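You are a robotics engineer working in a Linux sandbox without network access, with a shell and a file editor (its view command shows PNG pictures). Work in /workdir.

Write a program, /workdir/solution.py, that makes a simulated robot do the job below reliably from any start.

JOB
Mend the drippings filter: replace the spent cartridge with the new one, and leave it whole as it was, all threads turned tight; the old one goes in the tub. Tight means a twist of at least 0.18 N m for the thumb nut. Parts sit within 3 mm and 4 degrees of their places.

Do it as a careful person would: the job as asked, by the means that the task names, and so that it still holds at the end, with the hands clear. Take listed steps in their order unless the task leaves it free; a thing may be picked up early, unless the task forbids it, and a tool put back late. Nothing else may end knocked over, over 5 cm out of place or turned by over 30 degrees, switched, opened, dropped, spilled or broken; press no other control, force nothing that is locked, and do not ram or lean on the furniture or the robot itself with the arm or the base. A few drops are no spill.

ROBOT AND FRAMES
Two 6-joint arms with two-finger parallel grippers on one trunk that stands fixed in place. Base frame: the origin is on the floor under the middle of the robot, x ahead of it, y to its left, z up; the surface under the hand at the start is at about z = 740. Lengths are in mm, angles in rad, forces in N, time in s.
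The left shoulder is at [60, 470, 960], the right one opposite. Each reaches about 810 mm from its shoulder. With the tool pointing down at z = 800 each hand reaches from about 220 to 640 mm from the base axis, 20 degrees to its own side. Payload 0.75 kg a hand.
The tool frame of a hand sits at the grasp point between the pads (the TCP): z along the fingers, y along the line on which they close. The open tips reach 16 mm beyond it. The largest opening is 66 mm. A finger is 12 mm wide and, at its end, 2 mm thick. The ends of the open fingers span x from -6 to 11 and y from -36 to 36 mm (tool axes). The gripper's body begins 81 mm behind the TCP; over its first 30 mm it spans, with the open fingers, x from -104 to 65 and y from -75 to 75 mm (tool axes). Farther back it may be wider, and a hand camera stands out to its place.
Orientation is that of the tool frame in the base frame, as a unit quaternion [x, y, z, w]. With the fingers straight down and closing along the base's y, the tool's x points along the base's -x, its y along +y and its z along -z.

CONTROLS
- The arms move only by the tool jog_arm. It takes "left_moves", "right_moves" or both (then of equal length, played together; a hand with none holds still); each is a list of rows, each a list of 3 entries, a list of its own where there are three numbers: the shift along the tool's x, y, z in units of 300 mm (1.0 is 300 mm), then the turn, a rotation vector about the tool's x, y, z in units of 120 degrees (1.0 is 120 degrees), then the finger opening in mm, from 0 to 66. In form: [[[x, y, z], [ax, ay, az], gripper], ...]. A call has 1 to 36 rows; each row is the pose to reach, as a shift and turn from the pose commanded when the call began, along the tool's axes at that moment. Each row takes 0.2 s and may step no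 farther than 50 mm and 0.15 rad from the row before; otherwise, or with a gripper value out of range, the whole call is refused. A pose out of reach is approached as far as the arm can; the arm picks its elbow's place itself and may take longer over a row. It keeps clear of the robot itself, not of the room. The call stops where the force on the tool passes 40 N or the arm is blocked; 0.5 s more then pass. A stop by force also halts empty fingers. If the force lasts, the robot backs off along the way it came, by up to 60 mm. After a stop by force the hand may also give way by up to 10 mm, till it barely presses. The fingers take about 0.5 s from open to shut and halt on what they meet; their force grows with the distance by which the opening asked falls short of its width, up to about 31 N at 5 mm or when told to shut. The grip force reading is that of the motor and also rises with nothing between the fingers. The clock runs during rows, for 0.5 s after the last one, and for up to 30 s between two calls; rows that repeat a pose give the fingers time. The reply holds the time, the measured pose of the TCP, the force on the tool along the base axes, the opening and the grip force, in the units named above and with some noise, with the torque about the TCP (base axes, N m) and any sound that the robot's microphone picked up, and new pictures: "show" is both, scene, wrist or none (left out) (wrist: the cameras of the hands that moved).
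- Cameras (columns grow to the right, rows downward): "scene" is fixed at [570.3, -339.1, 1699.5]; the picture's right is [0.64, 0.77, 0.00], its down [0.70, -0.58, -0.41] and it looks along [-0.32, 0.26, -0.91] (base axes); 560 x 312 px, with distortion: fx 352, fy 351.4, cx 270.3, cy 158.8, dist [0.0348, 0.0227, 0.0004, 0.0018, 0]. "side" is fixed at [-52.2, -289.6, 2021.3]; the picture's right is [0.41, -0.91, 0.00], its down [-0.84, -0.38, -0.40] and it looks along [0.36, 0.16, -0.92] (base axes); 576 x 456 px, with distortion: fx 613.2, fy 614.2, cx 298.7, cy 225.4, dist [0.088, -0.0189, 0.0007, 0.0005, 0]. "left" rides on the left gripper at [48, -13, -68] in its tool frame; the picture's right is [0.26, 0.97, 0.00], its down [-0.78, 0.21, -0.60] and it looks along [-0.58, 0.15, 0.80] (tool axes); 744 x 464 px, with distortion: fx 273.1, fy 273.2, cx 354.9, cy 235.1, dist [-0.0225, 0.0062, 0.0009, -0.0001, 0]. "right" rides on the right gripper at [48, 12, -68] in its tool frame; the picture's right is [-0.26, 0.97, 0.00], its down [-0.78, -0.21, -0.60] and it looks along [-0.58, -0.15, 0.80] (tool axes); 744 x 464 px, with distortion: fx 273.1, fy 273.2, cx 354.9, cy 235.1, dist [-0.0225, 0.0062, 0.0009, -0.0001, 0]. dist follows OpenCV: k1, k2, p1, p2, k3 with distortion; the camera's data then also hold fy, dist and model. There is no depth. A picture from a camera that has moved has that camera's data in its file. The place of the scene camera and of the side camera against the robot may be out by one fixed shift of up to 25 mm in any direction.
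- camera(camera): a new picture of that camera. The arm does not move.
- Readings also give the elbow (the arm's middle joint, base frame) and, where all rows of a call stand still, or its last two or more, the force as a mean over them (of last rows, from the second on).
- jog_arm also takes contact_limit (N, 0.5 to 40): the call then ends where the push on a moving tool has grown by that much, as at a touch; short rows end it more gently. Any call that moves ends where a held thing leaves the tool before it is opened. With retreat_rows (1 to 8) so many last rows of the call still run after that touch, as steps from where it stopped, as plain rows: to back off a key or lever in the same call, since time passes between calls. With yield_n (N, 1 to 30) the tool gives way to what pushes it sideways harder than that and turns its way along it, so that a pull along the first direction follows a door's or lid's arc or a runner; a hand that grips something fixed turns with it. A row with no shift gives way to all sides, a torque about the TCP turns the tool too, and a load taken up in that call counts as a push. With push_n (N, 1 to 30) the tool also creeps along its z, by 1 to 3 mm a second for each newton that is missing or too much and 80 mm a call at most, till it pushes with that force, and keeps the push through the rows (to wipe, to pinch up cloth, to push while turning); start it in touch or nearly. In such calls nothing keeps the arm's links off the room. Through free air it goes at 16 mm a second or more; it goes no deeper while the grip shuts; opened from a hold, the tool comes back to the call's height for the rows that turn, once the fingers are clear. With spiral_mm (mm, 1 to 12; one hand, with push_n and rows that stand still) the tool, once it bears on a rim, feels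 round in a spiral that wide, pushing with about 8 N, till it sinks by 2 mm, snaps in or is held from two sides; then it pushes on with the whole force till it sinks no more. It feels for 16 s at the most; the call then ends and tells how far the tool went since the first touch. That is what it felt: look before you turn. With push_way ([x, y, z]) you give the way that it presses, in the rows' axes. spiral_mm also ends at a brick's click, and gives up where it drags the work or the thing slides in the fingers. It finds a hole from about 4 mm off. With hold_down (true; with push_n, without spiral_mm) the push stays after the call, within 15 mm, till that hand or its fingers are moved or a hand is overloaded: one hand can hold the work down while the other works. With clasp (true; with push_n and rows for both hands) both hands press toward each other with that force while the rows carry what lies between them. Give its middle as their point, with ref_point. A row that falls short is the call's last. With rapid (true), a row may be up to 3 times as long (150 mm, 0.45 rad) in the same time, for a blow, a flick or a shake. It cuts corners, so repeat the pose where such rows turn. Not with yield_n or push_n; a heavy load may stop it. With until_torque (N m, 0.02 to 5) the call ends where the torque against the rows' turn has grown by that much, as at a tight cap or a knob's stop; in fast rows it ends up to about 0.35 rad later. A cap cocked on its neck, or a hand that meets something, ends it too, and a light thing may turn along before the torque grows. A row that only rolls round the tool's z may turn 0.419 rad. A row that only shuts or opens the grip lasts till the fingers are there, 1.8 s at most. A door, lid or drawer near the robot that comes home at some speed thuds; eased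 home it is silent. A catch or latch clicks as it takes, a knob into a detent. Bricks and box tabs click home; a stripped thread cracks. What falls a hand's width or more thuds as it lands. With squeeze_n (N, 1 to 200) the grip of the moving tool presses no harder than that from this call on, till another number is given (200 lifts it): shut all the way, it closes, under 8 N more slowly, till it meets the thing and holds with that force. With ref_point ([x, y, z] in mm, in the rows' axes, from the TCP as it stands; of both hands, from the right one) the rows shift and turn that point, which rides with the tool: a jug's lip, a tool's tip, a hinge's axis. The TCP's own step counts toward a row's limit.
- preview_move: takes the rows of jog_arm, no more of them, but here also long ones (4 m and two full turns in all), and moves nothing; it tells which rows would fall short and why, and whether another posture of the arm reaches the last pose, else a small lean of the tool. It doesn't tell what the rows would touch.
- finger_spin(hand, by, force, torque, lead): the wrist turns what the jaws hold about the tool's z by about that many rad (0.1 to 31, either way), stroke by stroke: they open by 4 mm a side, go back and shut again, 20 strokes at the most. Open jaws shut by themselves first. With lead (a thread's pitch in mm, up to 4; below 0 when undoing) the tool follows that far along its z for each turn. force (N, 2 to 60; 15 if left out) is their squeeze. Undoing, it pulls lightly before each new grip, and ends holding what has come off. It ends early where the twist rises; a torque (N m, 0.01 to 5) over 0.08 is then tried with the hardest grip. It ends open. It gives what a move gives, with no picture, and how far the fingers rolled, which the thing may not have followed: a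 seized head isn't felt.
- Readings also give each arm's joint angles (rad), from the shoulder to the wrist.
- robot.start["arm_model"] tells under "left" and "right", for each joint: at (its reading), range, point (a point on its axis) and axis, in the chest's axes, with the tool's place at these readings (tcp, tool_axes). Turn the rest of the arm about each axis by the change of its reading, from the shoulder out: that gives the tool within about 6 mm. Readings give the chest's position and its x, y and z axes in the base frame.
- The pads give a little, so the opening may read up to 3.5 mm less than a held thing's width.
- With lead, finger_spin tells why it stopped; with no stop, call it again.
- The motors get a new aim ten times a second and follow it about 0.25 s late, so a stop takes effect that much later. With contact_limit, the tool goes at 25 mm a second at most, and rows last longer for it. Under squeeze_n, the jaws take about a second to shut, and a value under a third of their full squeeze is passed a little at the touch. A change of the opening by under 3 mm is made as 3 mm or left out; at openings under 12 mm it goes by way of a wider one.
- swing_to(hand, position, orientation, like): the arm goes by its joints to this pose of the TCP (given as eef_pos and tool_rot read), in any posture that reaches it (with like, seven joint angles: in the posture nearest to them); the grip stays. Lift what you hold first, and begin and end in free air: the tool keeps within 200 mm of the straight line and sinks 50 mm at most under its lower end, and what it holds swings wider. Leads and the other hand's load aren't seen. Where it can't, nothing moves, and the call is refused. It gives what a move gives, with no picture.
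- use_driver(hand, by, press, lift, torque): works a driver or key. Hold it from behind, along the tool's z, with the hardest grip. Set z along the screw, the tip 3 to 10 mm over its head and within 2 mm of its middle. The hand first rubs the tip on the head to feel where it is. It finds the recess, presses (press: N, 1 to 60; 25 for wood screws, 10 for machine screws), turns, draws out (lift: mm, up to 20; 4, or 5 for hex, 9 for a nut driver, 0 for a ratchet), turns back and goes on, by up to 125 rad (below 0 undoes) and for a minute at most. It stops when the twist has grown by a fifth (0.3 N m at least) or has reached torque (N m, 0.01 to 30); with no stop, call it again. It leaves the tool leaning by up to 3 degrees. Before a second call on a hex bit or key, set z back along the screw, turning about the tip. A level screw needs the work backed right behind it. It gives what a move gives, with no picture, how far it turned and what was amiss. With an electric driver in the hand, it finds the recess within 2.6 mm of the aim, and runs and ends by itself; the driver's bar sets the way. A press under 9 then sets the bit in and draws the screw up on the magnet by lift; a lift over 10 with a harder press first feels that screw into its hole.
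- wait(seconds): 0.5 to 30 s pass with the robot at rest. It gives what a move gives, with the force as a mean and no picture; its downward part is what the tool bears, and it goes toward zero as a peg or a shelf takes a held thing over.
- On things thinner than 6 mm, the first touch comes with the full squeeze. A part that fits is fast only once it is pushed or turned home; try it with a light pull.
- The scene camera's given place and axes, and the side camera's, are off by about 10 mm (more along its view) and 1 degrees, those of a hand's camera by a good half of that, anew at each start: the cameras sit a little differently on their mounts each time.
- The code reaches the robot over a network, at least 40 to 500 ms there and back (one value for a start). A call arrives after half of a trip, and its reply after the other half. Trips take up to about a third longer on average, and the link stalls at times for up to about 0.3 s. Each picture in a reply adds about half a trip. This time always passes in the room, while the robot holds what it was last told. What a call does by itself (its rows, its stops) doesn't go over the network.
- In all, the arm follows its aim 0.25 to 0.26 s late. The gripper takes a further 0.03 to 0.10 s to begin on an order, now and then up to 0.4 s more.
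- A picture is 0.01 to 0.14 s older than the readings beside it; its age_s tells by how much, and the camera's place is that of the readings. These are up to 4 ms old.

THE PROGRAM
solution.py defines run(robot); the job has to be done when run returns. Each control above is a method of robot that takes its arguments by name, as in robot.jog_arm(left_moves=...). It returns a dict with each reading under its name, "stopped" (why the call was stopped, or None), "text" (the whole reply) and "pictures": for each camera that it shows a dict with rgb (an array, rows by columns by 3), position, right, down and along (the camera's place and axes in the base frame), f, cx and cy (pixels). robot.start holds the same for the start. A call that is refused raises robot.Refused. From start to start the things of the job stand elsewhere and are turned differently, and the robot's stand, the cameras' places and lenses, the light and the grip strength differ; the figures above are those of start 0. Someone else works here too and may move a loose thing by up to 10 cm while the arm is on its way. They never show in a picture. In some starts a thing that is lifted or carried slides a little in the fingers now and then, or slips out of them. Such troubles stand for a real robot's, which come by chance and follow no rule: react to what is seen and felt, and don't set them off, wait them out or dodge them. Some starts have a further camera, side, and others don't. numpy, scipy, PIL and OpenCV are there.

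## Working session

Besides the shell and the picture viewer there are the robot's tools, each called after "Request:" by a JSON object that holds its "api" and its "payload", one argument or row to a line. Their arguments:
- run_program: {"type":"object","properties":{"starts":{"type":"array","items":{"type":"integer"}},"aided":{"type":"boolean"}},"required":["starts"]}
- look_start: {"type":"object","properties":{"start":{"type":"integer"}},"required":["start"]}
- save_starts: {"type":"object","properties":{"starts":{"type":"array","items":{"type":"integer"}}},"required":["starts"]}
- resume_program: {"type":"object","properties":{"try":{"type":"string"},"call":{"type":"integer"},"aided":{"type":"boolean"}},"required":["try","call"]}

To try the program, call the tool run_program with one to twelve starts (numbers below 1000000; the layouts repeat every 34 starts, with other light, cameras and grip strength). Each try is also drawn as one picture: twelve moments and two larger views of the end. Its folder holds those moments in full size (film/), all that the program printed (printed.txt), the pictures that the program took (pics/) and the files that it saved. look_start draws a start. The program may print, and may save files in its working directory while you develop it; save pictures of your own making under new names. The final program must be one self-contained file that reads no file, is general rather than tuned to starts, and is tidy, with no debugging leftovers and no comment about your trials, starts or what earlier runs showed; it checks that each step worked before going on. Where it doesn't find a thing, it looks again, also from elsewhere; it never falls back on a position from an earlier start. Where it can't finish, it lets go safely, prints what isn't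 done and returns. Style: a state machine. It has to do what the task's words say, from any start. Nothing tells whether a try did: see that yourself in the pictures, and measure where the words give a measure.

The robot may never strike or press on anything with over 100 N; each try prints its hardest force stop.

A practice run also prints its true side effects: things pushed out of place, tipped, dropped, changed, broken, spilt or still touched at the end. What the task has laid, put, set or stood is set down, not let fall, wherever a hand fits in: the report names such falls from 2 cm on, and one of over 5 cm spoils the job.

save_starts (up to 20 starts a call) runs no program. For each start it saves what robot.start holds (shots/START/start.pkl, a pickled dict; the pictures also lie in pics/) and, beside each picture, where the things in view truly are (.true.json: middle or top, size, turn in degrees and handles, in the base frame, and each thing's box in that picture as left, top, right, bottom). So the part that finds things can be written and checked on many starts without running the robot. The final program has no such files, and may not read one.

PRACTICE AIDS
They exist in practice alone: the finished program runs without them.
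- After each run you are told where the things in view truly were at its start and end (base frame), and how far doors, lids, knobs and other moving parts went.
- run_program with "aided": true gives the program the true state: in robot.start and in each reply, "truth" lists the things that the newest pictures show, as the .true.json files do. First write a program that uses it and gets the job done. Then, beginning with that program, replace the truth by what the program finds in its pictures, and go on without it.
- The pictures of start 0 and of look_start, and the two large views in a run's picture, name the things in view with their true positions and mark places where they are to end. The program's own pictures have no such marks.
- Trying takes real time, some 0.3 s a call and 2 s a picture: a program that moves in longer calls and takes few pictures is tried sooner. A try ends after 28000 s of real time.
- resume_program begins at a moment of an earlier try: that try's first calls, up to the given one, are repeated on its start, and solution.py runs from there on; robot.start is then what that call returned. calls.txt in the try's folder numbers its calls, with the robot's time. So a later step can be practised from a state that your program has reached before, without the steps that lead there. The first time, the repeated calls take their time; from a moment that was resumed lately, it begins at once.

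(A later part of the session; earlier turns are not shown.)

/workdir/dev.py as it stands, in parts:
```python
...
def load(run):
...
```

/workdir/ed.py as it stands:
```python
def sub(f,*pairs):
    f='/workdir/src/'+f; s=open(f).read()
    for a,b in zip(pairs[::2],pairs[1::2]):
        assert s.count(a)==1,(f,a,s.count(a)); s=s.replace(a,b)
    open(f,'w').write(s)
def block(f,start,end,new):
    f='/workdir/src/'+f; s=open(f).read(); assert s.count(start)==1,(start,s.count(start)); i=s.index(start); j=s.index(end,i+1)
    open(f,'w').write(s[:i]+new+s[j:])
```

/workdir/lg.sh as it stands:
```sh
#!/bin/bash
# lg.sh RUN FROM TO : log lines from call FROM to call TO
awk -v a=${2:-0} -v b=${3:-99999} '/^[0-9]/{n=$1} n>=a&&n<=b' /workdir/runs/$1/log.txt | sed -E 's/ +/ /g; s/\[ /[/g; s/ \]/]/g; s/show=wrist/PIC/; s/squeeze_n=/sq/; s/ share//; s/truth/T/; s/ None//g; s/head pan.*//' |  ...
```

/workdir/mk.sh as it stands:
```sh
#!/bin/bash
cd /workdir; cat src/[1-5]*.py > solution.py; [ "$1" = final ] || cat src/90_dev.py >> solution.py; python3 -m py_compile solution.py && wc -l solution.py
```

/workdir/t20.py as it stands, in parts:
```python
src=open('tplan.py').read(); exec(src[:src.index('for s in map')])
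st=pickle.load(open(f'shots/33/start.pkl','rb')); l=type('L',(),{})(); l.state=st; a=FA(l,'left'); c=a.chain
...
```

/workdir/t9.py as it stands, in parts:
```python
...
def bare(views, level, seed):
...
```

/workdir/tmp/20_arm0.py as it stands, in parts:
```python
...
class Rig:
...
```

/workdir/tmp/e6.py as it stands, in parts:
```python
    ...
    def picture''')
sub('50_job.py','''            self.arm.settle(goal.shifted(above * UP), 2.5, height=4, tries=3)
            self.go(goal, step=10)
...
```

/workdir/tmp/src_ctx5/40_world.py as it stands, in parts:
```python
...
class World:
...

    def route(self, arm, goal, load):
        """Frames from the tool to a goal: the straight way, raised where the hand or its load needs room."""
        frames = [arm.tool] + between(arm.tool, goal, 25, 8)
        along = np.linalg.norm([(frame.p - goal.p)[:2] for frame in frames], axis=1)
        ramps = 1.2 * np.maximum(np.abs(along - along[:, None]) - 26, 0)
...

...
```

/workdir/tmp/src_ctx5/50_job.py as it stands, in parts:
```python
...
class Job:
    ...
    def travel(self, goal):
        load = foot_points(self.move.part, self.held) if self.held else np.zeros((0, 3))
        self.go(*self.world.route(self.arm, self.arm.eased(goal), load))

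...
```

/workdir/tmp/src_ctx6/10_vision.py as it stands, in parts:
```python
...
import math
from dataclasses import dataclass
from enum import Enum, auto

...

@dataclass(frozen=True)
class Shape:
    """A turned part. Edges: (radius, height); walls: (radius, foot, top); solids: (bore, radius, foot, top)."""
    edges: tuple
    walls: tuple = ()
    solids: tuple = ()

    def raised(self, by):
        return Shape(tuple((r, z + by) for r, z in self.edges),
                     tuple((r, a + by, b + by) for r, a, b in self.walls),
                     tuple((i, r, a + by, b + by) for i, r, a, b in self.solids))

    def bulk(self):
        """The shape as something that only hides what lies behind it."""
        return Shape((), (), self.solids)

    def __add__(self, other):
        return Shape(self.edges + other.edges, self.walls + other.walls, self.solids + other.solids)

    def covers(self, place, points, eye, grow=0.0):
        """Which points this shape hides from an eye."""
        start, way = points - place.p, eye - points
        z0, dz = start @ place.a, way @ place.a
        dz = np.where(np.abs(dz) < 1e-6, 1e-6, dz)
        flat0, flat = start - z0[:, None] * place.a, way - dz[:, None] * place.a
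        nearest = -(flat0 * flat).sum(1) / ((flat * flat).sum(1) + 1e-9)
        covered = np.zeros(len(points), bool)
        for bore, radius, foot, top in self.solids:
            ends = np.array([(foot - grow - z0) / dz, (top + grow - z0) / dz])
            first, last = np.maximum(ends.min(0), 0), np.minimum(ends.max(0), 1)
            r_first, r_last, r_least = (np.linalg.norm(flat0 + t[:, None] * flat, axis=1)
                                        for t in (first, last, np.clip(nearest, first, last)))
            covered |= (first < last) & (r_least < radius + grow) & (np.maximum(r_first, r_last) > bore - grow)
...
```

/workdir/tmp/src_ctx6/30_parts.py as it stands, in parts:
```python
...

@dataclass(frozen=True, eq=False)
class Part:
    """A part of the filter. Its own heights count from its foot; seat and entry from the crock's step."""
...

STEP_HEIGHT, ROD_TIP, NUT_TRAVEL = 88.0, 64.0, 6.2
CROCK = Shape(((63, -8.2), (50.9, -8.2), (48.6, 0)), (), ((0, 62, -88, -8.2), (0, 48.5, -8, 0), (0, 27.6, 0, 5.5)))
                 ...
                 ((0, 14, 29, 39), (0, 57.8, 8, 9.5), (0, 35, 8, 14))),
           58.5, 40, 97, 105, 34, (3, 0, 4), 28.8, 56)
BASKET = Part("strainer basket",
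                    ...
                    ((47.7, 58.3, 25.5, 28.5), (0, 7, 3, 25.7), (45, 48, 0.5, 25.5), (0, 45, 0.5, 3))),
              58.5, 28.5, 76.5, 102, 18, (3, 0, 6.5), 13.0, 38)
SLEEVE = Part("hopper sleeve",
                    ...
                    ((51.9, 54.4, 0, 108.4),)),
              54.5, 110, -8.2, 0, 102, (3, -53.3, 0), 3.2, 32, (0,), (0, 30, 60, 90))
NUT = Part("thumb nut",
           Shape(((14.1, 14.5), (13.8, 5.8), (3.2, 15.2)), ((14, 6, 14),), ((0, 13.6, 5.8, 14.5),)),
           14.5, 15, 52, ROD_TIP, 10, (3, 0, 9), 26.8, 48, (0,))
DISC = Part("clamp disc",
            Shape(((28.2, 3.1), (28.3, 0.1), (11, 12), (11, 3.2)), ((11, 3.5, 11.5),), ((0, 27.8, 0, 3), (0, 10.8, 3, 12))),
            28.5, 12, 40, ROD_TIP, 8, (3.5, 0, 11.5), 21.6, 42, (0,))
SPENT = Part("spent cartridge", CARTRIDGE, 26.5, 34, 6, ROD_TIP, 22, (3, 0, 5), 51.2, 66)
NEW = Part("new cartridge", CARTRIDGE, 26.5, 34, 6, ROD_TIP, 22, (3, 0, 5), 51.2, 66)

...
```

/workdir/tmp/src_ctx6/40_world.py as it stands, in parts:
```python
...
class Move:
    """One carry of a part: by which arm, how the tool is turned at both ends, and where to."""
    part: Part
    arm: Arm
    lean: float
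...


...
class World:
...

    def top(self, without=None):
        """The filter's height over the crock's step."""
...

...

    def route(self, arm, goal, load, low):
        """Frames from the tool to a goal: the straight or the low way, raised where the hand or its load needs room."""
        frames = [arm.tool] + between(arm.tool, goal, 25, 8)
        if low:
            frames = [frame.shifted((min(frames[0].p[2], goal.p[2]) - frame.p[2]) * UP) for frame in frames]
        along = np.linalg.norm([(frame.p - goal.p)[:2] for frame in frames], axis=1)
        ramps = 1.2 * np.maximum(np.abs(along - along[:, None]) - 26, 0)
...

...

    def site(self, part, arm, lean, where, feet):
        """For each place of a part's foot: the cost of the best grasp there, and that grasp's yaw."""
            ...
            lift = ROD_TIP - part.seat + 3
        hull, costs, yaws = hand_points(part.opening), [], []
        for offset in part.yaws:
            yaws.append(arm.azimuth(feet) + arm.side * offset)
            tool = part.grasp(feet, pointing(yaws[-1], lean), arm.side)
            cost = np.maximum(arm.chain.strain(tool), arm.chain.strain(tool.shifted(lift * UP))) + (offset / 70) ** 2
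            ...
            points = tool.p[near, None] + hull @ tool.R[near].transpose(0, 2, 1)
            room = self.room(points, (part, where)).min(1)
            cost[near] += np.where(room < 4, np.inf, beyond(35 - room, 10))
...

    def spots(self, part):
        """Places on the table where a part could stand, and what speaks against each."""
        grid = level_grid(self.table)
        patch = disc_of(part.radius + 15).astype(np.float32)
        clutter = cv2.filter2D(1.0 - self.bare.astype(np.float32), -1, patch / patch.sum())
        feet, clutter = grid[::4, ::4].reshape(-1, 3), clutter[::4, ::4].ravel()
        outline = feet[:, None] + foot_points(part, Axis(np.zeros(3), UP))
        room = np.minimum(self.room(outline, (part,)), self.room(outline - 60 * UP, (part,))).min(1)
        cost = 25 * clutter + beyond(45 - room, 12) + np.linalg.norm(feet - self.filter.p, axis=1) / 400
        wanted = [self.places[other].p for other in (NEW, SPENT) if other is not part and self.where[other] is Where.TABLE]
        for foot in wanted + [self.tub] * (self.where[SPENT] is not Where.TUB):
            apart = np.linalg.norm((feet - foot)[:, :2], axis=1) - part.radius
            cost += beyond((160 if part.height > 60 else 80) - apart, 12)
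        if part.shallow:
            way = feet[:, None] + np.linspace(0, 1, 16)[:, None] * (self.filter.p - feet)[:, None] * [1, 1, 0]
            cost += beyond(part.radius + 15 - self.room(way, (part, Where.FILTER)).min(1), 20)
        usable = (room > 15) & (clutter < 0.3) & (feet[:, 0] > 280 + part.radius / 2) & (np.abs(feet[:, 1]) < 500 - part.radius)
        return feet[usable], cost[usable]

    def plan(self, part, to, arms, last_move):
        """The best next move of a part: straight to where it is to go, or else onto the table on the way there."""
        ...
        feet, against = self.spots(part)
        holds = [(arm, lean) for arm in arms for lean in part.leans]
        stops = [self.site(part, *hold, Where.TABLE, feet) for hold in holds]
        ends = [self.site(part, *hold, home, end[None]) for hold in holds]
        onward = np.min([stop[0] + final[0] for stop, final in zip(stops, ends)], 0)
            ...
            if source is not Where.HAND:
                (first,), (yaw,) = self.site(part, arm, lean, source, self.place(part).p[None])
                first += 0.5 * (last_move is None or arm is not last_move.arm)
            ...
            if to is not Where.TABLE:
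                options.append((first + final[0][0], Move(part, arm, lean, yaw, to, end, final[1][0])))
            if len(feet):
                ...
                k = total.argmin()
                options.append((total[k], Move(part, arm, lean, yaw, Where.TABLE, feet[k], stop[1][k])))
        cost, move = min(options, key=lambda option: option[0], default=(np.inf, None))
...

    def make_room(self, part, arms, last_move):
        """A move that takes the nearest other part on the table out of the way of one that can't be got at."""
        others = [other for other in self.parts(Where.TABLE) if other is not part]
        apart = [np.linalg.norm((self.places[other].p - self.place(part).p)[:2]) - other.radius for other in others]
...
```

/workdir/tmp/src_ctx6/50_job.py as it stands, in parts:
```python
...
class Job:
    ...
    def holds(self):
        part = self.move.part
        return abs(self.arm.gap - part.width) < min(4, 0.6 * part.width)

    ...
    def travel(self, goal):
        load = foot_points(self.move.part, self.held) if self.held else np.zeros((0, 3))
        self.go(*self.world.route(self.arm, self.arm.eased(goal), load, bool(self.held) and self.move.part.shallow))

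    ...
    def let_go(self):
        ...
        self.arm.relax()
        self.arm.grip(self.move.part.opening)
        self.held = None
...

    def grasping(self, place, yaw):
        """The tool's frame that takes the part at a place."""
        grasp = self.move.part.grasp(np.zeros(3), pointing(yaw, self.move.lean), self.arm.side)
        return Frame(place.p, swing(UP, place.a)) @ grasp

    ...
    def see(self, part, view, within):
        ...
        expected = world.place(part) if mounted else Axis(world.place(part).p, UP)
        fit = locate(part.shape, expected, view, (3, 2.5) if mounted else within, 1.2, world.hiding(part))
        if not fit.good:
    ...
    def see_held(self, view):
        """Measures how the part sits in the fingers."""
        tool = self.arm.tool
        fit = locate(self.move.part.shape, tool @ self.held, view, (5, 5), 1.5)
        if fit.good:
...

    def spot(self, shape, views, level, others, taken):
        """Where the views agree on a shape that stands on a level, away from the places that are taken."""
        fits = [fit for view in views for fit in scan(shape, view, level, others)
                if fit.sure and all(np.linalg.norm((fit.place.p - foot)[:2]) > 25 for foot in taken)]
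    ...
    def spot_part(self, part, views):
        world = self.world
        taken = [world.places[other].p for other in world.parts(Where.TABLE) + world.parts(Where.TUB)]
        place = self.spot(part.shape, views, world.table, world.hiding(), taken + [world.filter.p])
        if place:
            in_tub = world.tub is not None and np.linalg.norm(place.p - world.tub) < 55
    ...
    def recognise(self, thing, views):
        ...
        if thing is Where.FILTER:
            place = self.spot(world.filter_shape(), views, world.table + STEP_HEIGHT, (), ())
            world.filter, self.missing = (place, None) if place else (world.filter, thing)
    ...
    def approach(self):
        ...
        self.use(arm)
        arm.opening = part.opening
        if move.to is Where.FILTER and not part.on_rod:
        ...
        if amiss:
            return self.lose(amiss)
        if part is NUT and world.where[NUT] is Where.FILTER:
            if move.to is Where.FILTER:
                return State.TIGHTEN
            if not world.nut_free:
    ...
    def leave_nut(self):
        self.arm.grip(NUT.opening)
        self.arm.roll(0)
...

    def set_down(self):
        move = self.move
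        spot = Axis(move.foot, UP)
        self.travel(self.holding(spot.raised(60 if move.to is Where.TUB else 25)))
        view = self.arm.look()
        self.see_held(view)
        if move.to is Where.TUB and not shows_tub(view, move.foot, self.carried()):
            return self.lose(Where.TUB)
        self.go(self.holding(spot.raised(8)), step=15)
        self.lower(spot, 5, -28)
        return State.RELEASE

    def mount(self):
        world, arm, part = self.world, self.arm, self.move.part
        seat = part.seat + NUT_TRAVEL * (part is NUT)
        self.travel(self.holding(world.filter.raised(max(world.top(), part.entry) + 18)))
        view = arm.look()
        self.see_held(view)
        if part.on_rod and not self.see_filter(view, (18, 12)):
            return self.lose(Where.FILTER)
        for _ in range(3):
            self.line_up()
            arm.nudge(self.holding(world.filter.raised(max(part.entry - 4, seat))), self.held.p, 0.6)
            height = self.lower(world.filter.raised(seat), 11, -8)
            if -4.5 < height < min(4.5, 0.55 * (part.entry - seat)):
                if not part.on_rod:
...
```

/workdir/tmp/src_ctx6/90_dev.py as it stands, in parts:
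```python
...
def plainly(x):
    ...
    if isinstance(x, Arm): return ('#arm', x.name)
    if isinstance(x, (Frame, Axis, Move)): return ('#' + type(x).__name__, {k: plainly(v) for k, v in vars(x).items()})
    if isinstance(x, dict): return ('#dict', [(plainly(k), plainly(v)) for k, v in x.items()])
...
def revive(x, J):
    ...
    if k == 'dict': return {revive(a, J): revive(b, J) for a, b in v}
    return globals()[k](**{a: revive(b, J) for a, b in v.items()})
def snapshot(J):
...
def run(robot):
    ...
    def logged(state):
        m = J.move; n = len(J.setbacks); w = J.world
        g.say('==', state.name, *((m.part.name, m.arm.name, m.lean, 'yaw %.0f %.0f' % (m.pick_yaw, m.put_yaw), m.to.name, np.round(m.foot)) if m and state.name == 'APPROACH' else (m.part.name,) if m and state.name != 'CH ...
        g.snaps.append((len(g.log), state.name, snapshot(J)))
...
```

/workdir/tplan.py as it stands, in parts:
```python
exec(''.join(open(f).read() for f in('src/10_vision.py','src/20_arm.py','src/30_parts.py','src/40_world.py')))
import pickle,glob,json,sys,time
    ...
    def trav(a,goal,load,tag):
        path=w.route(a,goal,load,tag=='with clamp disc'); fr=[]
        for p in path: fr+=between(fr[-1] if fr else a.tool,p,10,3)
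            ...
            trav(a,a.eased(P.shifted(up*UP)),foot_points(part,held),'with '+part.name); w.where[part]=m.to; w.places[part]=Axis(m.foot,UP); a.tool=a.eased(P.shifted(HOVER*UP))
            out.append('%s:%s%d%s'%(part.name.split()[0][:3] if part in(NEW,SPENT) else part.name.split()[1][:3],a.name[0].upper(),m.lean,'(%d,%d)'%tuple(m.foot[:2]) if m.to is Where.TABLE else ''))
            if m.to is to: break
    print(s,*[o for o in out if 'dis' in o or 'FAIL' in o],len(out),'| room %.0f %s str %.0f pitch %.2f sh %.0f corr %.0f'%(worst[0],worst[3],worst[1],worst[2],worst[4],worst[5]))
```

```bash
cd /workdir; cat > /tmp/e1.py <<'E'
from ed import *
block('30_parts.py','@dataclass(frozen=True, eq=False)\nclass Part:','STEP_HEIGHT, ROD_TIP','''@dataclass(frozen=True)
class Grip:
    """A way to hold a part."""
    band: float         # the height over the part's foot at which the fingers take it
    pad: tuple          # where that point of its axis then lies, in the left tool's frame
    width: float        # the fingers' gap when they hold it
    opening: float
    leans: tuple = (0, 15, 30, 40)
    yaws: tuple = (0, -20, 20, -40, 40, -70, 70)

    def tool(self, foot, R, side):
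        """The tool's frame that holds the part when its foot is at a point."""
        return Frame(foot + self.band * UP - R @ (np.array(self.pad) * [1, side, 1]), R)


@dataclass(frozen=True, eq=False)
class Part:
    """A part of the filter. Its own heights count from its foot; seat and entry from the crock's step."""
    name: str
    shape: Shape
    radius: float
    height: float
    seat: float         # where its foot is when it is in place
    entry: float        # where its foot is when it meets what guides it there
    grip: Grip

    @property
    def on_rod(self):
        return self.entry == ROD_TIP


''')
sub('30_parts.py',
'58.5, 40, 97, 105, 34, (3, 0, 4), 28.8, 56)','58.5, 40, 97, 105, Grip(34, (3, 0, 4), 28.8, 56))',
'58.5, 28.5, 76.5, 102, 18, (3, 0, 6.5), 13.0, 38)','58.5, 28.5, 76.5, 102, Grip(18, (3, 0, 6.5), 13.0, 38))',
'54.5, 110, -8.2, 0, 102, (3, -53.3, 0), 3.2, 32, (0,), (0, 30, 60, 90))','54.5, 110, -8.2, 0, Grip(102, (3, -53.3, 0), 3.2, 32, (0,), (0, 30, 60, 90)))',
'14.5, 15, 52, ROD_TIP, 10, (3, 0, 9), 26.8, 48, (0,))','14.5, 15, 52, ROD_TIP, Grip(10, (3, 0, 7.5), 26.8, 48, (0,)))',
'28.5, 12, 40, ROD_TIP, 8, (3.5, 0, 11.5), 21.6, 42, (0,))','28.5, 12, 40, ROD_TIP, Grip(1.5, (3, 0, 3), 54.5, 66, (0,)))\nBY_THE_HUB = Grip(8, (3.5, 0, 11.5), 21.6, 42, (0,))',
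'SPENT = Part("spent cartridge", CARTRIDGE, 26.5, 34, 6, ROD_TIP, 22, (3, 0, 5), 51.2, 66)','SPENT = Part("spent cartridge", CARTRIDGE, 26.5, 34, 6, ROD_TIP, Grip(22, (3, 0, 5), 51.2, 66))',
'NEW = Part("new cartridge", CARTRIDGE, 26.5, 34, 6, ROD_TIP, 22, (3, 0, 5), 51.2, 66)','NEW = replace(SPENT, name="new cartridge")')
sub('10_vision.py','from dataclasses import dataclass\n','from dataclasses import dataclass, replace\n')

sub('40_world.py',
'''    """One carry of a part: by which arm, how the tool is turned at both ends, and where to."""
    part: Part
''','''    """One carry of a part: by which grip and arm, how the tool is turned at both ends, and where to."""
    part: Part
    grip: Grip
''',
'''    def top(self, without=None):''','''    def perched(self):
        """Whether the clamp disc is parked on the thumb nut, where the fingers can reach well down round its rim."""
        return self.where[DISC] is Where.TABLE and self.places[DISC].p[2] > self.table + NUT.height / 2

    def grip(self, part):
        return BY_THE_HUB if part is DISC and self.where[DISC] is Where.TABLE and not self.perched() else part.grip

    def top(self, without=None):''',
'''    def route(self, arm, goal, load, low):
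        """Frames from the tool to a goal: the straight or the low way, raised where the hand or its load needs room."""
        frames = [arm.tool] + between(arm.tool, goal, 25, 8)
        if low:
            frames = [frame.shifted((min(frames[0].p[2], goal.p[2]) - frame.p[2]) * UP) for frame in frames]
''','''    def route(self, arm, goal, load):
        """Frames on the straight way from the tool to a goal, raised where the hand or its load needs room."""
        frames = [arm.tool] + between(arm.tool, goal, 25, 8)
''',
'def site(self, part, arm, lean, where, feet):','def site(self, part, grip, arm, lean, where, feet):',
'''hand_points(part.opening), [], []
        for offset in part.yaws:''','''hand_points(grip.opening), [], []
        for offset in grip.yaws:''',
'tool = part.grasp(feet,','tool = grip.tool(feet,',
'room = self.room(points, (part, where)).min(1)','room = self.room(points, (part, where) + (NUT,) * (part is DISC)).min(1)',
)
block('40_world.py','    def spots(self, part):','    def plan(self','''    def spots(self, part):
        """Places where a part could be parked, and what speaks against each. The nut gets room for the disc on top."""
        wide = DISC if part is NUT else part
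        grid = level_grid(self.table)
        patch = disc_of(wide.radius + 15).astype(np.float32)
        clutter = cv2.filter2D(1.0 - self.bare.astype(np.float32), -1, patch / patch.sum())
        feet, clutter = grid[::4, ::4].reshape(-1, 3), clutter[::4, ::4].ravel()
        outline = feet[:, None] + foot_points(wide, Axis(np.zeros(3), UP))
        room = np.minimum(self.room(outline, (part,)), self.room(outline - 60 * UP, (part,))).min(1)
        cost = 25 * clutter + beyond(45 - room, 12) + np.linalg.norm(feet - self.filter.p, axis=1) / 400
        wanted = [self.places[other].p for other in (NEW, SPENT) if other is not part and self.where[other] is Where.TABLE]
        for foot in wanted + [self.tub] * (self.where[SPENT] is not Where.TUB):
            apart = np.linalg.norm((feet - foot)[:, :2], axis=1) - wide.radius
            cost += beyond((160 if part.height > 60 else 80) - apart, 12)
        usable = (room > 15) & (clutter < 0.3) & (feet[:, 0] > 280 + wide.radius / 2) & (np.abs(feet[:, 1]) < 500 - wide.radius)
        if part is DISC and self.where[NUT] is Where.TABLE and self.where[DISC] is not Where.TABLE:
            return np.vstack([feet[usable], self.places[NUT].at(NUT.height)]), np.r_[cost[usable] + 30, 0]
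        return feet[usable], cost[usable]

''')
sub('40_world.py',
'''        holds = [(arm, lean) for arm in arms for lean in part.leans]
        stops = [self.site(part, *hold,''','''        grip = last_move.grip if source is Where.HAND else self.grip(part)
        holds = [(arm, lean) for arm in arms for lean in grip.leans]
        stops = [self.site(part, grip, *hold,''',
'ends = [self.site(part, *hold,','ends = [self.site(part, grip, *hold,',
'self.site(part, arm, lean, source,','self.site(part, grip, arm, lean, source,',
'Move(part, arm, lean, yaw, to,','Move(part, grip, arm, lean, yaw, to,',
'Move(part, arm, lean, yaw, Where.TABLE,','Move(part, grip, arm, lean, yaw, Where.TABLE,',
'others = [other for other in self.parts(Where.TABLE) if other is not part]','others = [other for other in self.parts(Where.TABLE) if other is not part and not (other is NUT and self.perched())]')

sub('50_job.py',
'''        part = self.move.part
        return abs(self.arm.gap - part.width) < min(4, 0.6 * part.width)''','''        width = self.move.grip.width
        return abs(self.arm.gap - width) < min(4, 0.6 * width)''',
'self.arm.eased(goal), load, bool(self.held) and self.move.part.shallow))','self.arm.eased(goal), load))',
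'self.arm.grip(self.move.part.opening)','self.arm.grip(self.move.grip.opening)',
'grasp = self.move.part.grasp(np.zeros(3),','grasp = self.move.grip.tool(np.zeros(3),',
'fit = locate(part.shape, expected, view, (3, 2.5) if mounted else within, 1.2, world.hiding(part))','fit = locate(part.shape, expected, view, (3, 2.5) if mounted else within, 1.2, world.hiding(part) + self.carried())',
'''        """Measures how the part sits in the fingers."""
        tool = self.arm.tool
        fit = locate(self.move.part.shape, tool @ self.held, view, (5, 5), 1.5)''','''        """Measures how the part sits in the fingers, where it may have slid down."""
        tool = self.arm.tool
        fit = locate(self.move.part.shape, (tool @ self.held).raised(-2.5), view, (5, 7.5), 1.5)''',
'''    def spot(self, shape, views, level, others, taken):
        """Where the views agree on a shape that stands on a level, away from the places that are taken."""
        fits = [fit for view in views for fit in scan(shape, view, level, others)''','''    def spot(self, shape, views, levels, others, taken):
        """Where the views agree on a shape that stands on one of the levels, away from the places that are taken."""
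        fits = [fit for view in views for level in levels for fit in scan(shape, view, level, others)''',
'''        taken = [world.places[other].p for other in world.parts(Where.TABLE) + world.parts(Where.TUB)]
        place = self.spot(part.shape, views, world.table, world.hiding(), taken + [world.filter.p])
''','''        under = [NUT] * (part is DISC)
        taken = [world.places[other].p for other in world.parts(Where.TABLE) + world.parts(Where.TUB) if other not in under]
        levels = [world.table] + [world.table + other.height for other in under]
        place = self.spot(part.shape, views, levels, world.hiding(), taken + [world.filter.p])
''',
'views, world.table + STEP_HEIGHT, (), ())','views, [world.table + STEP_HEIGHT], (), ())',
'arm.opening = part.opening','arm.opening = move.grip.opening',
'''            return self.lose(amiss)
        if part is NUT and world.where[NUT] is Where.FILTER:''','''            return self.lose(amiss)
        if world.grip(part) != move.grip:
            return self.setback(f"the {part.name} lies otherwise than it did")
        if part is NUT and world.where[NUT] is Where.FILTER:''',
'self.arm.grip(NUT.opening)','self.arm.grip(NUT.grip.opening)',
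'if -4.5 < height < min(4.5, 0.55 * (part.entry - seat)):','''tips_below = max(0, TIP - self.held.p[2])
            if -4.5 < height < min(4.5, 0.55 * (part.entry - seat)) + tips_below:''',
)
block('50_job.py','    def set_down(self):','    def mount(self):','''    def set_down(self):
        world, move = self.world, self.move
        spot = Axis(move.foot, UP)
        on_nut = move.to is Where.TABLE and spot.p[2] > world.table + NUT.height / 2
        over = self.holding(spot.raised(60 if move.to is Where.TUB else 45 if on_nut else 25))
        self.travel(over.shifted(-25 * on_nut * over.R[:, 0]))
        view = self.arm.look()
        self.see_held(view)
        if move.to is Where.TUB and not shows_tub(view, move.foot, self.carried()):
            return self.lose(Where.TUB)
        if on_nut:
            if self.see(NUT, view, (20, 8)):
                return self.lose(NUT)
            spot = Axis(world.places[NUT].at(NUT.height), UP)
            self.go(self.holding(spot.raised(20)), step=15)
            self.arm.settle(self.holding(spot.raised(8)), 1.5, self.held.p, 3, tries=3)
        else:
            self.go(self.holding(spot.raised(8)), step=15)
        self.lower(spot, 5, -28)
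        return State.RELEASE

''')
sub('90_dev.py',"isinstance(x, (Frame, Axis, Move))","isinstance(x, (Frame, Axis, Move, Grip))",
"    return globals()[k](**{a: revive(b, J) for a, b in v.items()})","    d = {a: revive(b, J) for a, b in v.items()}\n    if k == 'Move' and 'grip' not in d: d['grip'] = d['part'].grip\n    return globals()[k](**d)",
"(m.part.name, m.arm.name, m.lean,","(m.part.name, m.arm.name, m.lean, 'w%.0f' % m.grip.width,")
E
python3 /tmp/e1.py && ./mk.sh; grep -n "^== " runs/029_start3/log.txt | sed -n 20,45p | cut -c1-120; python3 - <<'E'
import pickle
for r in ('029_start3','029_start33'):
    S=pickle.load(open(f'/workdir/runs/{r}/snaps.pkl','rb')); print([(s[0],s[1][:4]) for s in S if s[1] in('CHOOSE',)])
E
```

```text
1870 solution.py
206:== UNSCREW thumb nut rise 0.0
315:== APPROACH thumb nut left 0 yaw -51 -2 TABLE [536. 456. 739.] rise 6.2
325:== GRASP thumb nut rise 6.3
333:== SET_DOWN thumb nut rise 6.3
342:== RELEASE thumb nut rise 6.3
349:== CHOOSE rise 6.2
350:== APPROACH clamp disc left 0 yaw -51 -76 TABLE [296. 120. 739.] rise 6.2
359:== GRASP clamp disc rise 6.2
368:== SET_DOWN clamp disc rise 6.2
376:== RELEASE clamp disc rise 6.2
383:== CHOOSE rise 6.2
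384:== APPROACH spent cartridge right 15 yaw 56 -44 TUB [ 340. -332.  743.] rise 6.2
394:== GRASP spent cartridge rise 6.2
406:== SET_DOWN spent cartridge rise 6.2
415:== RELEASE spent cartridge rise 6.2
422:== CHOOSE rise 6.2
423:== APPROACH new cartridge right 30 yaw -26 56 FILTER [404.  42. 833.] rise 6.2
430:== GRASP new cartridge rise 6.2
439:== MOUNT new cartridge rise 6.2
458:== RELEASE new cartridge rise 6.2
466:== CHOOSE rise 6.2
467:== APPROACH clamp disc left 0 yaw -76 -51 FILTER [402.  40. 867.] rise 6.2
475:== GRASP clamp disc rise 6.2
484:== MOUNT clamp disc rise 6.2
503:== RELEASE clamp disc rise 6.2
511:== CHOOSE rise 6.2
[(32, 'CHOO'), (48, 'CHOO'), (66, 'CHOO'), (85, 'CHOO'), (188, 'CHOO'), (205, 'CHOO'), (229, 'CHOO'), (255, 'CHOO'), (282, 'CHOO'), (319, 'CHOO'), (419, 'CHOO'), (452, 'CHOO'), (478, 'CHOO'), (504, 'CHOO')]
[(32, 'CHOO'), (50, 'CHOO'), (69, 'CHOO'), (86, 'CHOO'), (199, 'CHOO'), (217, 'CHOO'), (235, 'CHOO'), (259, 'CHOO'), (295, 'CHOO'), (328, 'CHOO'), (431, 'CHOO'), (459, 'CHOO'), (484, 'CHOO'), (511, 'CHOO')]
```

```bash
cd /workdir; cat > x3.py <<'E'
def EXPERIMENT(J, g):
    s = State.CHOOSE
    while s not in (State.DONE, State.TIGHTEN): s = J.step(s)
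E
./rs.sh 029_start3 188 CHOOSE x3.py
```

```text
['CHOOSE', 'APPROACH']
```

Request:
{"api": "resume_program", "payload": {
  "try": "029_start3",
  "call": 188,
  "aided": true
}}

```text
start 3: the program ran to its end; ended at 501 s after 120 calls; force stops 0; side effects: none; picture: runs/030_start3/film.png
truly, at the start (base frame, mm): drippings crock middle [412.0, 47.0, 816.0], turned -82.0 degrees; new cartridge middle [379.0, -171.0, 757.0], turned -40.0 degrees; hopper sleeve middle [412.0, 47.0, 875.0], turned -82.0 degrees; strainer basket middle [412.0, 47.0, 918.0], turned -82.0 degrees; filter lid middle [412.0, 47.0, 945.0], turned -82.0 degrees; scrap top [358.0, -333.0, 744.0], turned -125.0 degrees; kit label middle [347.0, 650.0, 815.0], turned -90.0 degrees; label feeder middle [373.0, 650.0, 777.0], turned -90.0 degrees; green box right inner wall middle [304.0, 808.0, 741.0], turned to 0.0 degrees (shut 90.0, open 0.0); green box right wall top middle [304.0, 843.0, 741.0], turned to 0.0 degrees (shut 90.0, open 0.0); green box right outer wall middle [304.0, 879.0, 741.0], turned to 0.0 degrees (shut 90.0, open 0.0); green box right back ear middle [401.0, 885.0, 741.0], turned to 0.0 degrees (shut 90.0, open 0.0); green box right front ear middle [206.0, 885.0, 741.0], turned to -0.0 degrees (shut 90.0, open 0.0); tub middle [358.0, -333.0, 760.0], turned -125.0 degrees; green box right lid wing middle [501.0, 899.0, 741.0], turned to 0.0 degrees (shut 90.0, open 0.0)
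truly, at the end (base frame, mm): drippings crock middle [412.0, 48.0, 816.0], turned -82.0 degrees; red seal disc middle [412.0, 47.0, 831.0], turned -82.0 degrees; new cartridge middle [412.0, 47.0, 851.0], turned 41.0 degrees; clamp disc middle [411.0, 47.0, 874.0], turned -77.0 degrees; hopper sleeve middle [393.0, 383.0, 795.0], turned -109.0 degrees; strainer basket middle [398.0, 218.0, 754.0], turned -29.0 degrees; filter lid middle [543.0, 319.0, 759.0], turned -51.0 degrees; thumb nut middle [412.0, 48.0, 893.0], turned 84.0 degrees; spent cartridge middle [350.0, -328.0, 761.0], turned -35.0 degrees; scrap top [360.0, -333.0, 744.0], turned -125.0 degrees; drippings filter leaflet middle [677.0, 7.0, 873.0], turned -83.0 degrees; tub middle [360.0, -333.0, 760.0], turned -125.0 degrees
truly, parts that move: green box right inner wall turns from 90 (shut) to 0 (open) degrees: 0 at the start, 0 to 0 on the way, 0 at the end; green box right wall top turns from 90 (shut) to 0 (open) degrees: 0 at the start, 0 to 0 on the way, 0 at the end; green box right outer wall turns from 90 (shut) to 0 (open) degrees: 0 at the start, 0 to 0 on the way, 0 at the end; green box right back ear turns from 90 (shut) to 0 (open) degrees: 0 at the start, 0 to 0 on the way, 0 at the end; green box right front ear turns from 90 (shut) to 0 (open) degrees: -0 at the start, -0 to -0 on the way, -0 at the end; green box right lid wing turns from 90 (shut) to 0 (open) degrees: 0 at the start, 0 to 0 on the way, 0 at the end
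```

```bash
cd /workdir; ./lg.sh 030_start3 0 100 150 | grep -v "T \(hopper\|strainer\|filter lid\|red\)" | awk '/APPROACH spent/{s=1} /APPROACH clamp/{s=0} !s'
```

```text
== CHOOSE rise 6.2
== APPROACH clamp disc left 0 w54 yaw -51 -2 TABLE [539. 457. 754.] rise 6.2
1 l 20 t 316.1 [405.8 40.7 910.3] [-0.3 0.4] F [-6 9 0] Tz 0.02 roll -0.05 gap 65.6 
2 l 1 PIC t 316.9 [405.7 40.6 909.6] [-0.4 0.5] F [-6 8 1] Tz -0.01 roll -0.05 gap 65.6 
 T drippings crock [412.0, 48.0, 816.0] -82.0 0
 T new cartridge [379.0, -171.0, 757.0] -40.0 0
 T clamp disc [412.0, 47.0, 874.0] -82.0 0
 T spent cartridge [412.0, 48.0, 851.0] -82.0 0
 fit see_filter 0.63/341 [402.6 42. 827.3] [0.3 0.1] moved [0.3 -0. 0.7] 
 fit see 0.50/224 [402.6 41.4 867.4] [0.2 0.] moved [-0.2 -0.7 0.1] 
3 l 3 t 319.1 [404.7 38.8 887.9] [-0.1 0.1] F [3 -2 5] Tz 0.0 roll -0.06 gap 65.6 
4 l 1 PIC t 319.9 [404.5 38.9 887.5] [-0.1 0.2] F [2 -1 4] Tz 0.0 roll -0.06 gap 65.6 
 fit see_filter 0.57/310 [403. 41.9 826.9] [0.7 -0.6] moved [0.3 -0.1 -0.5] 
 fit see 0.63/265 [403. 41.4 867.6] [0.1 0.] moved [-0.5 -0. 0.7] 
== GRASP clamp disc rise 6.2
5 l 3 t 321.6 [403.9 39.5 871.4] [-0.2 0.3] F [-1 1 3] Tz 0.01 roll -0.06 gap 65.6 
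6 l 1 t 322.4 [405.2 38.2 871.8] [0. -0.] F [-6 8 -3] Tz 0.01 roll -0.05 gap 65.6 
7 l 1 t 323.2 [404.5 38.8 873.8] [-0.2 0.2] F [-8 9 -2] Tz -0.02 roll -0.05 gap 65.6 
8 l 1 t 324.1 [405.1 38.3 872.9] [-0.1 0.1] F [-5 6 1] Tz -0.02 roll -0.05 gap 65.6 
9 l 2 sq200 t 325.8 [404.9 38.8 871.1] [-0.2 0.5] F [-4 4 4] Tz -0.02 roll -0.05 gap 53.1 
10 l 4 t 327.2 [404.7 38.5 906.] [-0.3 0.5] F [-1 1 -6] Tz 0.05 roll -0.05 gap 53.1 
11 l 1 PIC t 327.9 [404.9 38.6 906.7] [-0.2 0.5] F [1 -1 -5] Tz 0.04 roll -0.05 gap 53.1 
 T clamp disc [412.0, 47.0, 909.0] -82.0 0
 T spent cartridge [412.0, 47.0, 851.0] -82.0 0
 fit see_held 0.64/257 [403.3 40.9 903.2] [-0.1 0.3] moved [0.3 -0.3 2.5] 
== SET_DOWN clamp disc rise 6.2
12 l 20 t 333.1 [565.7 456.6 803.6] [-0.7 0.2] F [-13 0 2] Tz -0.01 roll -0.06 gap 53.1 
13 l 1 PIC t 333.8 [565.9 456.6 803.5] [-0.7 0.1] F [-13 -1 2] Tz -0.04 roll -0.06 gap 53.1 
 T clamp disc [564.0, 466.0, 805.0] -33.0 0
 T thumb nut [540.0, 466.0, 747.0] 131.0 0
 fit see_held 0.65/255 [563. 456.8 800.] [-0.1 0.1] moved [-0.1 -0. 2.5] 
 fit see 0.81/70 [538.3 456.4 739.9] [-0. -0.1] moved [-0.4 -0.2 0.5] 
14 l 4 t 336.0 [539.8 456.8 778.5] [-0.9 0.3] F [15 1 -6] Tz 0.04 roll -0.05 gap 53.1 
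15 l 1 t 336.8 [540.3 456.2 766.7] [-0.3 0.1] F [-1 0 3] Tz -0.03 roll -0.05 gap 53.1 
16 l 1 t 337.6 [539.9 455.8 760.8] [-1. 0.2] F [-13 1 1] Tz 0.05 roll -0.05 gap 53.1 
17 l 1 t 338.4 [542.3 455.6 759.5] [-0.4 0.1] F [-6 1 6] Tz -0.03 roll -0.05 gap 53.1 
18 l 3 t 339.6 [544.2 455.2 757.8] [-0.1 0.1] F [-13 0 12] Tz -0.05 roll -0.05 gap 52.5 
== RELEASE clamp disc rise 6.2
19 l 1 t 340.4 [544.5 455.1 757.9] [-0.1 0.1] F [8 0 0] Tz 0.02 roll -0.05 gap 52.5 
20 l 2 sq200 t 341.5 [544.4 457.2 758.3] [-0.1 0.4] F [8 1 -1] Tz 0.02 roll -0.05 gap 65.9 
21 l 4 t 342.9 [545.3 456.2 799.8] [-0. 0.1] F [-2 0 -6] Tz 0.0 roll -0.05 gap 65.9 
22 l 1 PIC t 343.7 [545.4 456.2 800.2] [-0. 0.1] F [0 0 -6] Tz -0.02 roll -0.05 gap 65.9 
 T clamp disc [542.0, 464.0, 761.0] -31.0 0
 T thumb nut [543.0, 466.0, 747.0] 133.0 0
 fit see 0.75/224 [540.1 455.2 756.6] [1. 0.2] moved [-1.2 -0.3 2.4] 
== CHOOSE rise 6.2
== APPROACH clamp disc left 0 w54 yaw -2 -51 FILTER [403. 41. 867.] rise 6.2
70 r 23 t 429.1 [239.2 -378.3 1090.5] [-0.1 0.1] F [2 2 -6] Tz -0.06 roll 0.18 gap 65.9 
71 l 22 t 434.2 [537.5 456.9 799.6] [-1.6 -0.2] F [-7 0 3] Tz -0.02 roll -0.06 gap 65.9 
72 l 1 PIC t 435.0 [537.8 457. 799.4] [-1.5 -0.2] F [-6 0 2] Tz 0.02 roll -0.06 gap 65.9 
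 fit see 0.64/219 [540.3 455.4 756.2] [0. 0.2] moved [0.2 0.2 -0.4] 
73 l 3 t 437.0 [543.6 454.9 776.1] [0.1 -0.2] F [3 1 3] Tz -0.05 roll -0.05 gap 65.9 
74 l 1 PIC t 437.8 [543.5 454.9 775.9] [0.1 -0.2] F [2 0 5] Tz -0.07 roll -0.05 gap 65.9 
 fit see 0.63/264 [540.4 455.4 756.2] [-0.1 0.2] moved [0.1 -0. 0.] 
== GRASP clamp disc rise 6.2
75 l 3 t 439.4 [543.1 455. 760.1] [-0. -0.2] F [-1 0 4] Tz 0.01 roll -0.05 gap 65.9 
76 l 2 sq200 t 440.6 [543.9 455.1 759.4] [0.3 -0.2] F [7 -1 6] Tz -0.02 roll -0.06 gap 52.8 
77 l 4 t 442.0 [543.9 455.3 783.] [0.2 -0.2] F [-1 0 -7] Tz 0.02 roll -0.06 gap 52.8 
78 l 1 PIC t 442.8 [544.2 455.3 783.5] [0.3 -0.2] F [0 -2 -8] Tz 0.07 roll -0.06 gap 52.8 
 T clamp disc [543.0, 464.0, 785.0] -30.0 0
 T thumb nut [542.0, 465.0, 747.0] 134.0 0
 fit see_held 0.65/254 [541.6 455.5 780.] [-0.5 0.3] moved [0.8 -0.1 2.2] 
== MOUNT clamp disc rise 6.2
79 l 20 t 447.9 [406.8 39.3 911.8] [-0.8 0.1] F [4 -2 4] Tz 0.03 roll -0.06 gap 52.5 
80 l 1 PIC t 448.7 [406.7 39.3 911.5] [-0.8 0.1] F [2 -2 3] Tz 0.0 roll -0.06 gap 52.5 
 T clamp disc [414.0, 47.0, 914.0] -79.0 1
 fit see_held 0.67/251 [405.2 41.4 908.1] [0.6 -0.] moved [0.1 -0. 2.5] 
 fit see_filter 0.66/265 [402.7 42.1 826.8] [0.8 -0.2] moved [-0.1 0.9 -0.1] 
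81 l 3 t 450.6 [405.7 40.3 898.3] [-1. 0.4] F [2 -2 4] Tz 0.05 roll -0.06 gap 52.5 
82 l 1 t 451.4 [404.5 39.8 898.2] [-1.3 0.3] F [-5 6 -4] Tz -0.01 roll -0.06 gap 52.5 
83 l 1 t 452.2 [404.3 40.1 898.4] [-1.3 0.4] F [-6 9 -4] Tz 0.01 roll -0.06 gap 52.5 
84 l 1 t 453.0 [405.1 39.1 898.5] [-1.1 0.1] F [6 -8 1] Tz 0.03 roll -0.06 gap 52.5 
85 l 1 t 453.8 [405.2 39.4 897.7] [-1.1 0.1] F [9 -11 1] Tz 0.01 roll -0.06 gap 52.5 
86 l 1 PIC t 454.6 [405.2 39.6 897.6] [-1.1 0.1] F [9 -10 1] Tz 0.03 roll -0.06 gap 52.5 
 T clamp disc [412.0, 47.0, 901.0] -79.0 1
 fit see_held 0.64/251 [403.7 41.7 894.2] [0.6 0.1] moved [0.1 0. 2.5] 
 fit see_filter 0.64/268 [402.8 42.5 826.7] [0.9 -0.3] moved [0.1 0.4 -0.1] 
87 l 1 t 455.8 [405. 39.8 892.8] [-1.2 0.2] F [2 -3 3] Tz 0.05 roll -0.07 gap 52.5 
88 l 3 t 457.1 [404.8 40.9 884.3] [-1.2 0.2] F [-4 2 5] Tz 0.04 roll -0.06 gap 51.8 
89 l 4 t 458.5 [405.2 40.5 884.1] [-0.9 0.] F [-4 4 16] Tz 0.12 roll -0.06 gap 51.8 
== RELEASE clamp disc rise 6.2
90 l 1 t 459.3 [404.9 40.4 884.3] [-0.9 0.] F [5 -5 3] Tz -0.03 roll -0.06 gap 51.8 
91 l 2 sq200 t 460.7 [404.5 39.9 884.5] [-0.9 -0.] F [3 -2 -1] Tz -0.02 roll -0.05 gap 65.6 
92 l 4 t 462.1 [404.4 39.1 930.] [-0.6 -0.3] F [-2 1 -6] Tz 0.02 roll -0.06 gap 65.6 
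93 l 1 PIC t 462.9 [404.4 39.2 930.7] [-0.6 -0.4] F [-2 2 -6] Tz 0.02 roll -0.06 gap 65.6 
 T new cartridge [412.0, 47.0, 851.0] 41.0 0
 T clamp disc [411.0, 47.0, 874.0] -77.0 0
 fit see_filter 0.68/328 [402.5 41.9 827.3] [0.6 -0.1] moved [-0.4 -0.6 0.6] 
 fit see 0.53/196 [402. 41.8 867.4] [0.6 0.4] moved [-0.9 -0.1 0.1] 
== CHOOSE rise 6.2
== APPROACH thumb nut left 0 w27 yaw -2 -51 FILTER [403. 42. 879.] rise 6.2
94 l 19 t 468.0 [542.9 453.6 798.1] [0.1 0.1] F [-7 0 4] Tz -0.02 roll -0.05 gap 47.7 
95 l 1 PIC t 468.8 [543.3 453.6 798.1] [0.2 0.1] F [-5 0 3] Tz 0.01 roll -0.05 gap 47.7 
 fit see 0.69/96 [540.2 456.2 740.2] [0.5 0.1] moved [1.9 -0.1 0.3] 
96 l 3 t 470.5 [542.9 456.5 771.4] [-0.6 0.2] F [-12 -1 4] Tz 0.04 roll -0.05 gap 47.7 
97 l 1 PIC t 471.3 [543.2 456.4 771.2] [-0.6 0.1] F [-8 0 3] Tz 0.04 roll -0.05 gap 47.7 
 fit see 0.62/116 [540.5 456.3 740.3] [0.6 0.3] moved [0.3 0.1 0.1] 
== GRASP thumb nut rise 6.2
98 l 3 t 472.8 [543.7 457.8 757.7] [-0.5 -0.2] F [-8 -1 4] Tz -0.05 roll -0.06 gap 47.7 
99 l 1 t 473.6 [544. 457.3 757.7] [-0.4 -0.5] F [8 0 0] Tz -0.05 roll -0.07 gap 47.7 
100 l 1 t 474.4 [544. 457.3 757.8] [-0.4 -0.5] F [5 0 0] Tz -0.05 roll -0.07 gap 47.7 
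```

```bash
cd /workdir; python3 - <<'E'
from ed import *
sub('30_parts.py','Grip(1.5, (3, 0, 3), 54.5, 66, (0,))','Grip(1.5, (3, 0, 4), 54.0, 66, (0,))')
s=open('tplan.py').read()
s=s.replace("w.route(a,goal,load,tag=='with clamp disc')","w.route(a,goal,load)").replace('part.grasp(','m.grip.tool(').replace('part.opening','m.grip.opening').replace('part.width','m.grip.width')
s=s.replace("'(%d,%d)'%tuple(m.foot[:2])","'(%d,%d,%d)'%tuple(m.foot)").replace("if 'dis' in o or","if 'dis' in o or 'nut' in o or")
open('tplan.py','w').write(s)
E
./mk.sh; timeout 560 python3 tplan.py 2>&1 | cut -c1-170
```

```text
1870 solution.py
0 nut:L0(616,456,740) dis:L0(616,456,755) dis:L0 nut:L0 12 | room 9 rest str 590 pitch 0.64 sh 16 corr -40
1 nut:L0(440,408,740) dis:L0(440,408,755) dis:L0 nut:L0 12 | room 11 with clamp disc str 590 pitch 0.53 sh 16 corr -11
2 nut:L0(520,424,740) dis:L0(520,424,755) dis:L0 nut:L0 12 | room 9 rest str 583 pitch 0.62 sh 26 corr -12
3 nut:L0(408,360,740) dis:L0(408,360,755) dis:L0 nut:L0 12 | room 9 rest str 583 pitch 0.34 sh 16 corr -12
4 nut:R0(312,-456,740) dis:R0(312,-456,755) dis:R0 nut:R0 12 | room 9 rest str 566 pitch 0.50 sh 22 corr -40
5 nut:R0(472,-136,740) dis:R0(472,-136,755) dis:R0 nut:R0 12 | room 9 rest str 576 pitch 0.82 sh 21 corr -12
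6 nut:L0(408,376,740) dis:L0(408,376,755) dis:L0 nut:L0 12 | room 9 rest str 583 pitch 0.61 sh 25 corr -12
7 nut:L0(472,456,740) dis:L0(472,456,755) dis:L0 nut:L0 12 | room 9 rest str 584 pitch 0.69 sh 23 corr -40
8 nut:R0(488,-456,740) dis:R0(488,-456,755) dis:R0 nut:R0 12 | room 9 rest str 580 pitch 0.65 sh 27 corr -40
9 nut:L0(552,456,740) dis:L0(552,456,755) dis:L0 nut:L0 13 | room 11 with clamp disc str 573 pitch 0.60 sh 13 corr -23
10 nut:L0(584,360,740) dis:L0(584,360,755) dis:L0 nut:L0 14 | room 11 with clamp disc str 588 pitch 0.70 sh 8 corr -12
11 nut:L0(584,440,740) dis:L0(584,440,755) dis:L0 nut:L0 12 | room 9 rest str 579 pitch 0.58 sh 12 corr -36
12 nut:L0(472,456,740) dis:L0(472,456,755) dis:L0 nut:L0 13 | room 11 with clamp disc str 577 pitch 0.63 sh 13 corr -12
13 nut:L0(296,232,740) dis:L0(296,232,755) dis:L0 nut:L0 12 | room 9 rest str 570 pitch 0.65 sh 17 corr -11
14 nut:L0(328,456,740) dis:L0(328,456,755) dis:L0 nut:L0 12 | room 9 rest str 580 pitch 0.53 sh 26 corr -40
15 nut:L0(584,424,740) dis:L0(584,424,755) dis:L0 nut:L0 12 | room 9 rest str 585 pitch 0.69 sh 23 corr -23
16 nut:L0(472,456,740) dis:L0(472,456,755) dis:L0 nut:L0 12 | room 11 with clamp disc str 568 pitch 0.70 sh 16 corr -38
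17 nut:L0(408,456,740) dis:L0(408,456,755) dis:L0 nut:L0 12 | room 9 rest str 586 pitch 0.62 sh 25 corr -11
18 nut:L0(296,-40,740) dis:L0(296,-40,755) dis:L0 nut:L0 12 | room 11 with clamp disc str 586 pitch 0.65 sh 11 corr -12
19 nut:R0(296,-216,740) dis:R0(296,-216,755) dis:R0 nut:R0 12 | room 11 with clamp disc str 590 pitch 0.58 sh 21 corr -12
20 nut:L0(456,456,740) dis:L0(456,456,755) dis:L0 nut:L0 12 | room 9 rest str 572 pitch 0.70 sh 16 corr -40
21 nut:L0(424,392,740) dis:L0(424,392,755) dis:L0 nut:L0 12 | room 9 rest str 590 pitch 0.39 sh 20 corr -25
22 nut:L0(440,440,740) dis:L0(440,440,755) dis:L0 nut:L0 12 | room 9 rest str 588 pitch 0.35 sh 15 corr -12
23 nut:L0(584,360,740) dis:L0(584,360,755) dis:L0 nut:L0 12 | room 9 rest str 563 pitch 0.42 sh 21 corr -11
24 nut:R0(472,-456,740) dis:R0(472,-456,755) dis:R0 nut:R0 12 | room 11 with clamp disc str 578 pitch 0.75 sh 17 corr -40
25 nut:L0(312,264,740) dis:L0(312,264,755) dis:L0 nut:L0 12 | room 9 rest str 566 pitch 0.35 sh 29 corr -11
26 nut:R0(296,8,740) dis:R0(296,8,755) dis:R0 nut:R0 12 | room 11 with clamp disc str 590 pitch 0.51 sh 11 corr -12
27 nut:L0(408,344,740) dis:L0(408,344,755) dis:L0 nut:L0 12 | room 9 rest str 575 pitch 0.62 sh 25 corr -27
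28 nut:L0(584,440,740) dis:L0(584,440,755) dis:L0 nut:L0 12 | room 9 rest str 581 pitch 0.65 sh 15 corr -40
29 nut:L0(424,456,740) dis:L0(424,456,755) dis:L0 nut:L0 12 | room 11 with clamp disc str 590 pitch 0.61 sh 21 corr -28
30 nut:L0(456,376,740) dis:L0(456,376,755) dis:L0 nut:L0 12 | room 9 rest str 589 pitch 0.52 sh 18 corr -14
31 nut:L0(424,360,740) dis:L0(424,360,755) dis:L0 nut:L0 12 | room 9 rest str 580 pitch 0.63 sh 11 corr -12
32 nut:L0(408,376,740) dis:L0(408,376,755) dis:L0 nut:L0 12 | room 9 rest str 590 pitch 0.34 sh 18 corr -11
33 nut:L0(440,408,740) dis:L0(440,408,755) dis:L0 nut:L0 12 | room 9 rest str 590 pitch 0.63 sh 20 corr -28
```

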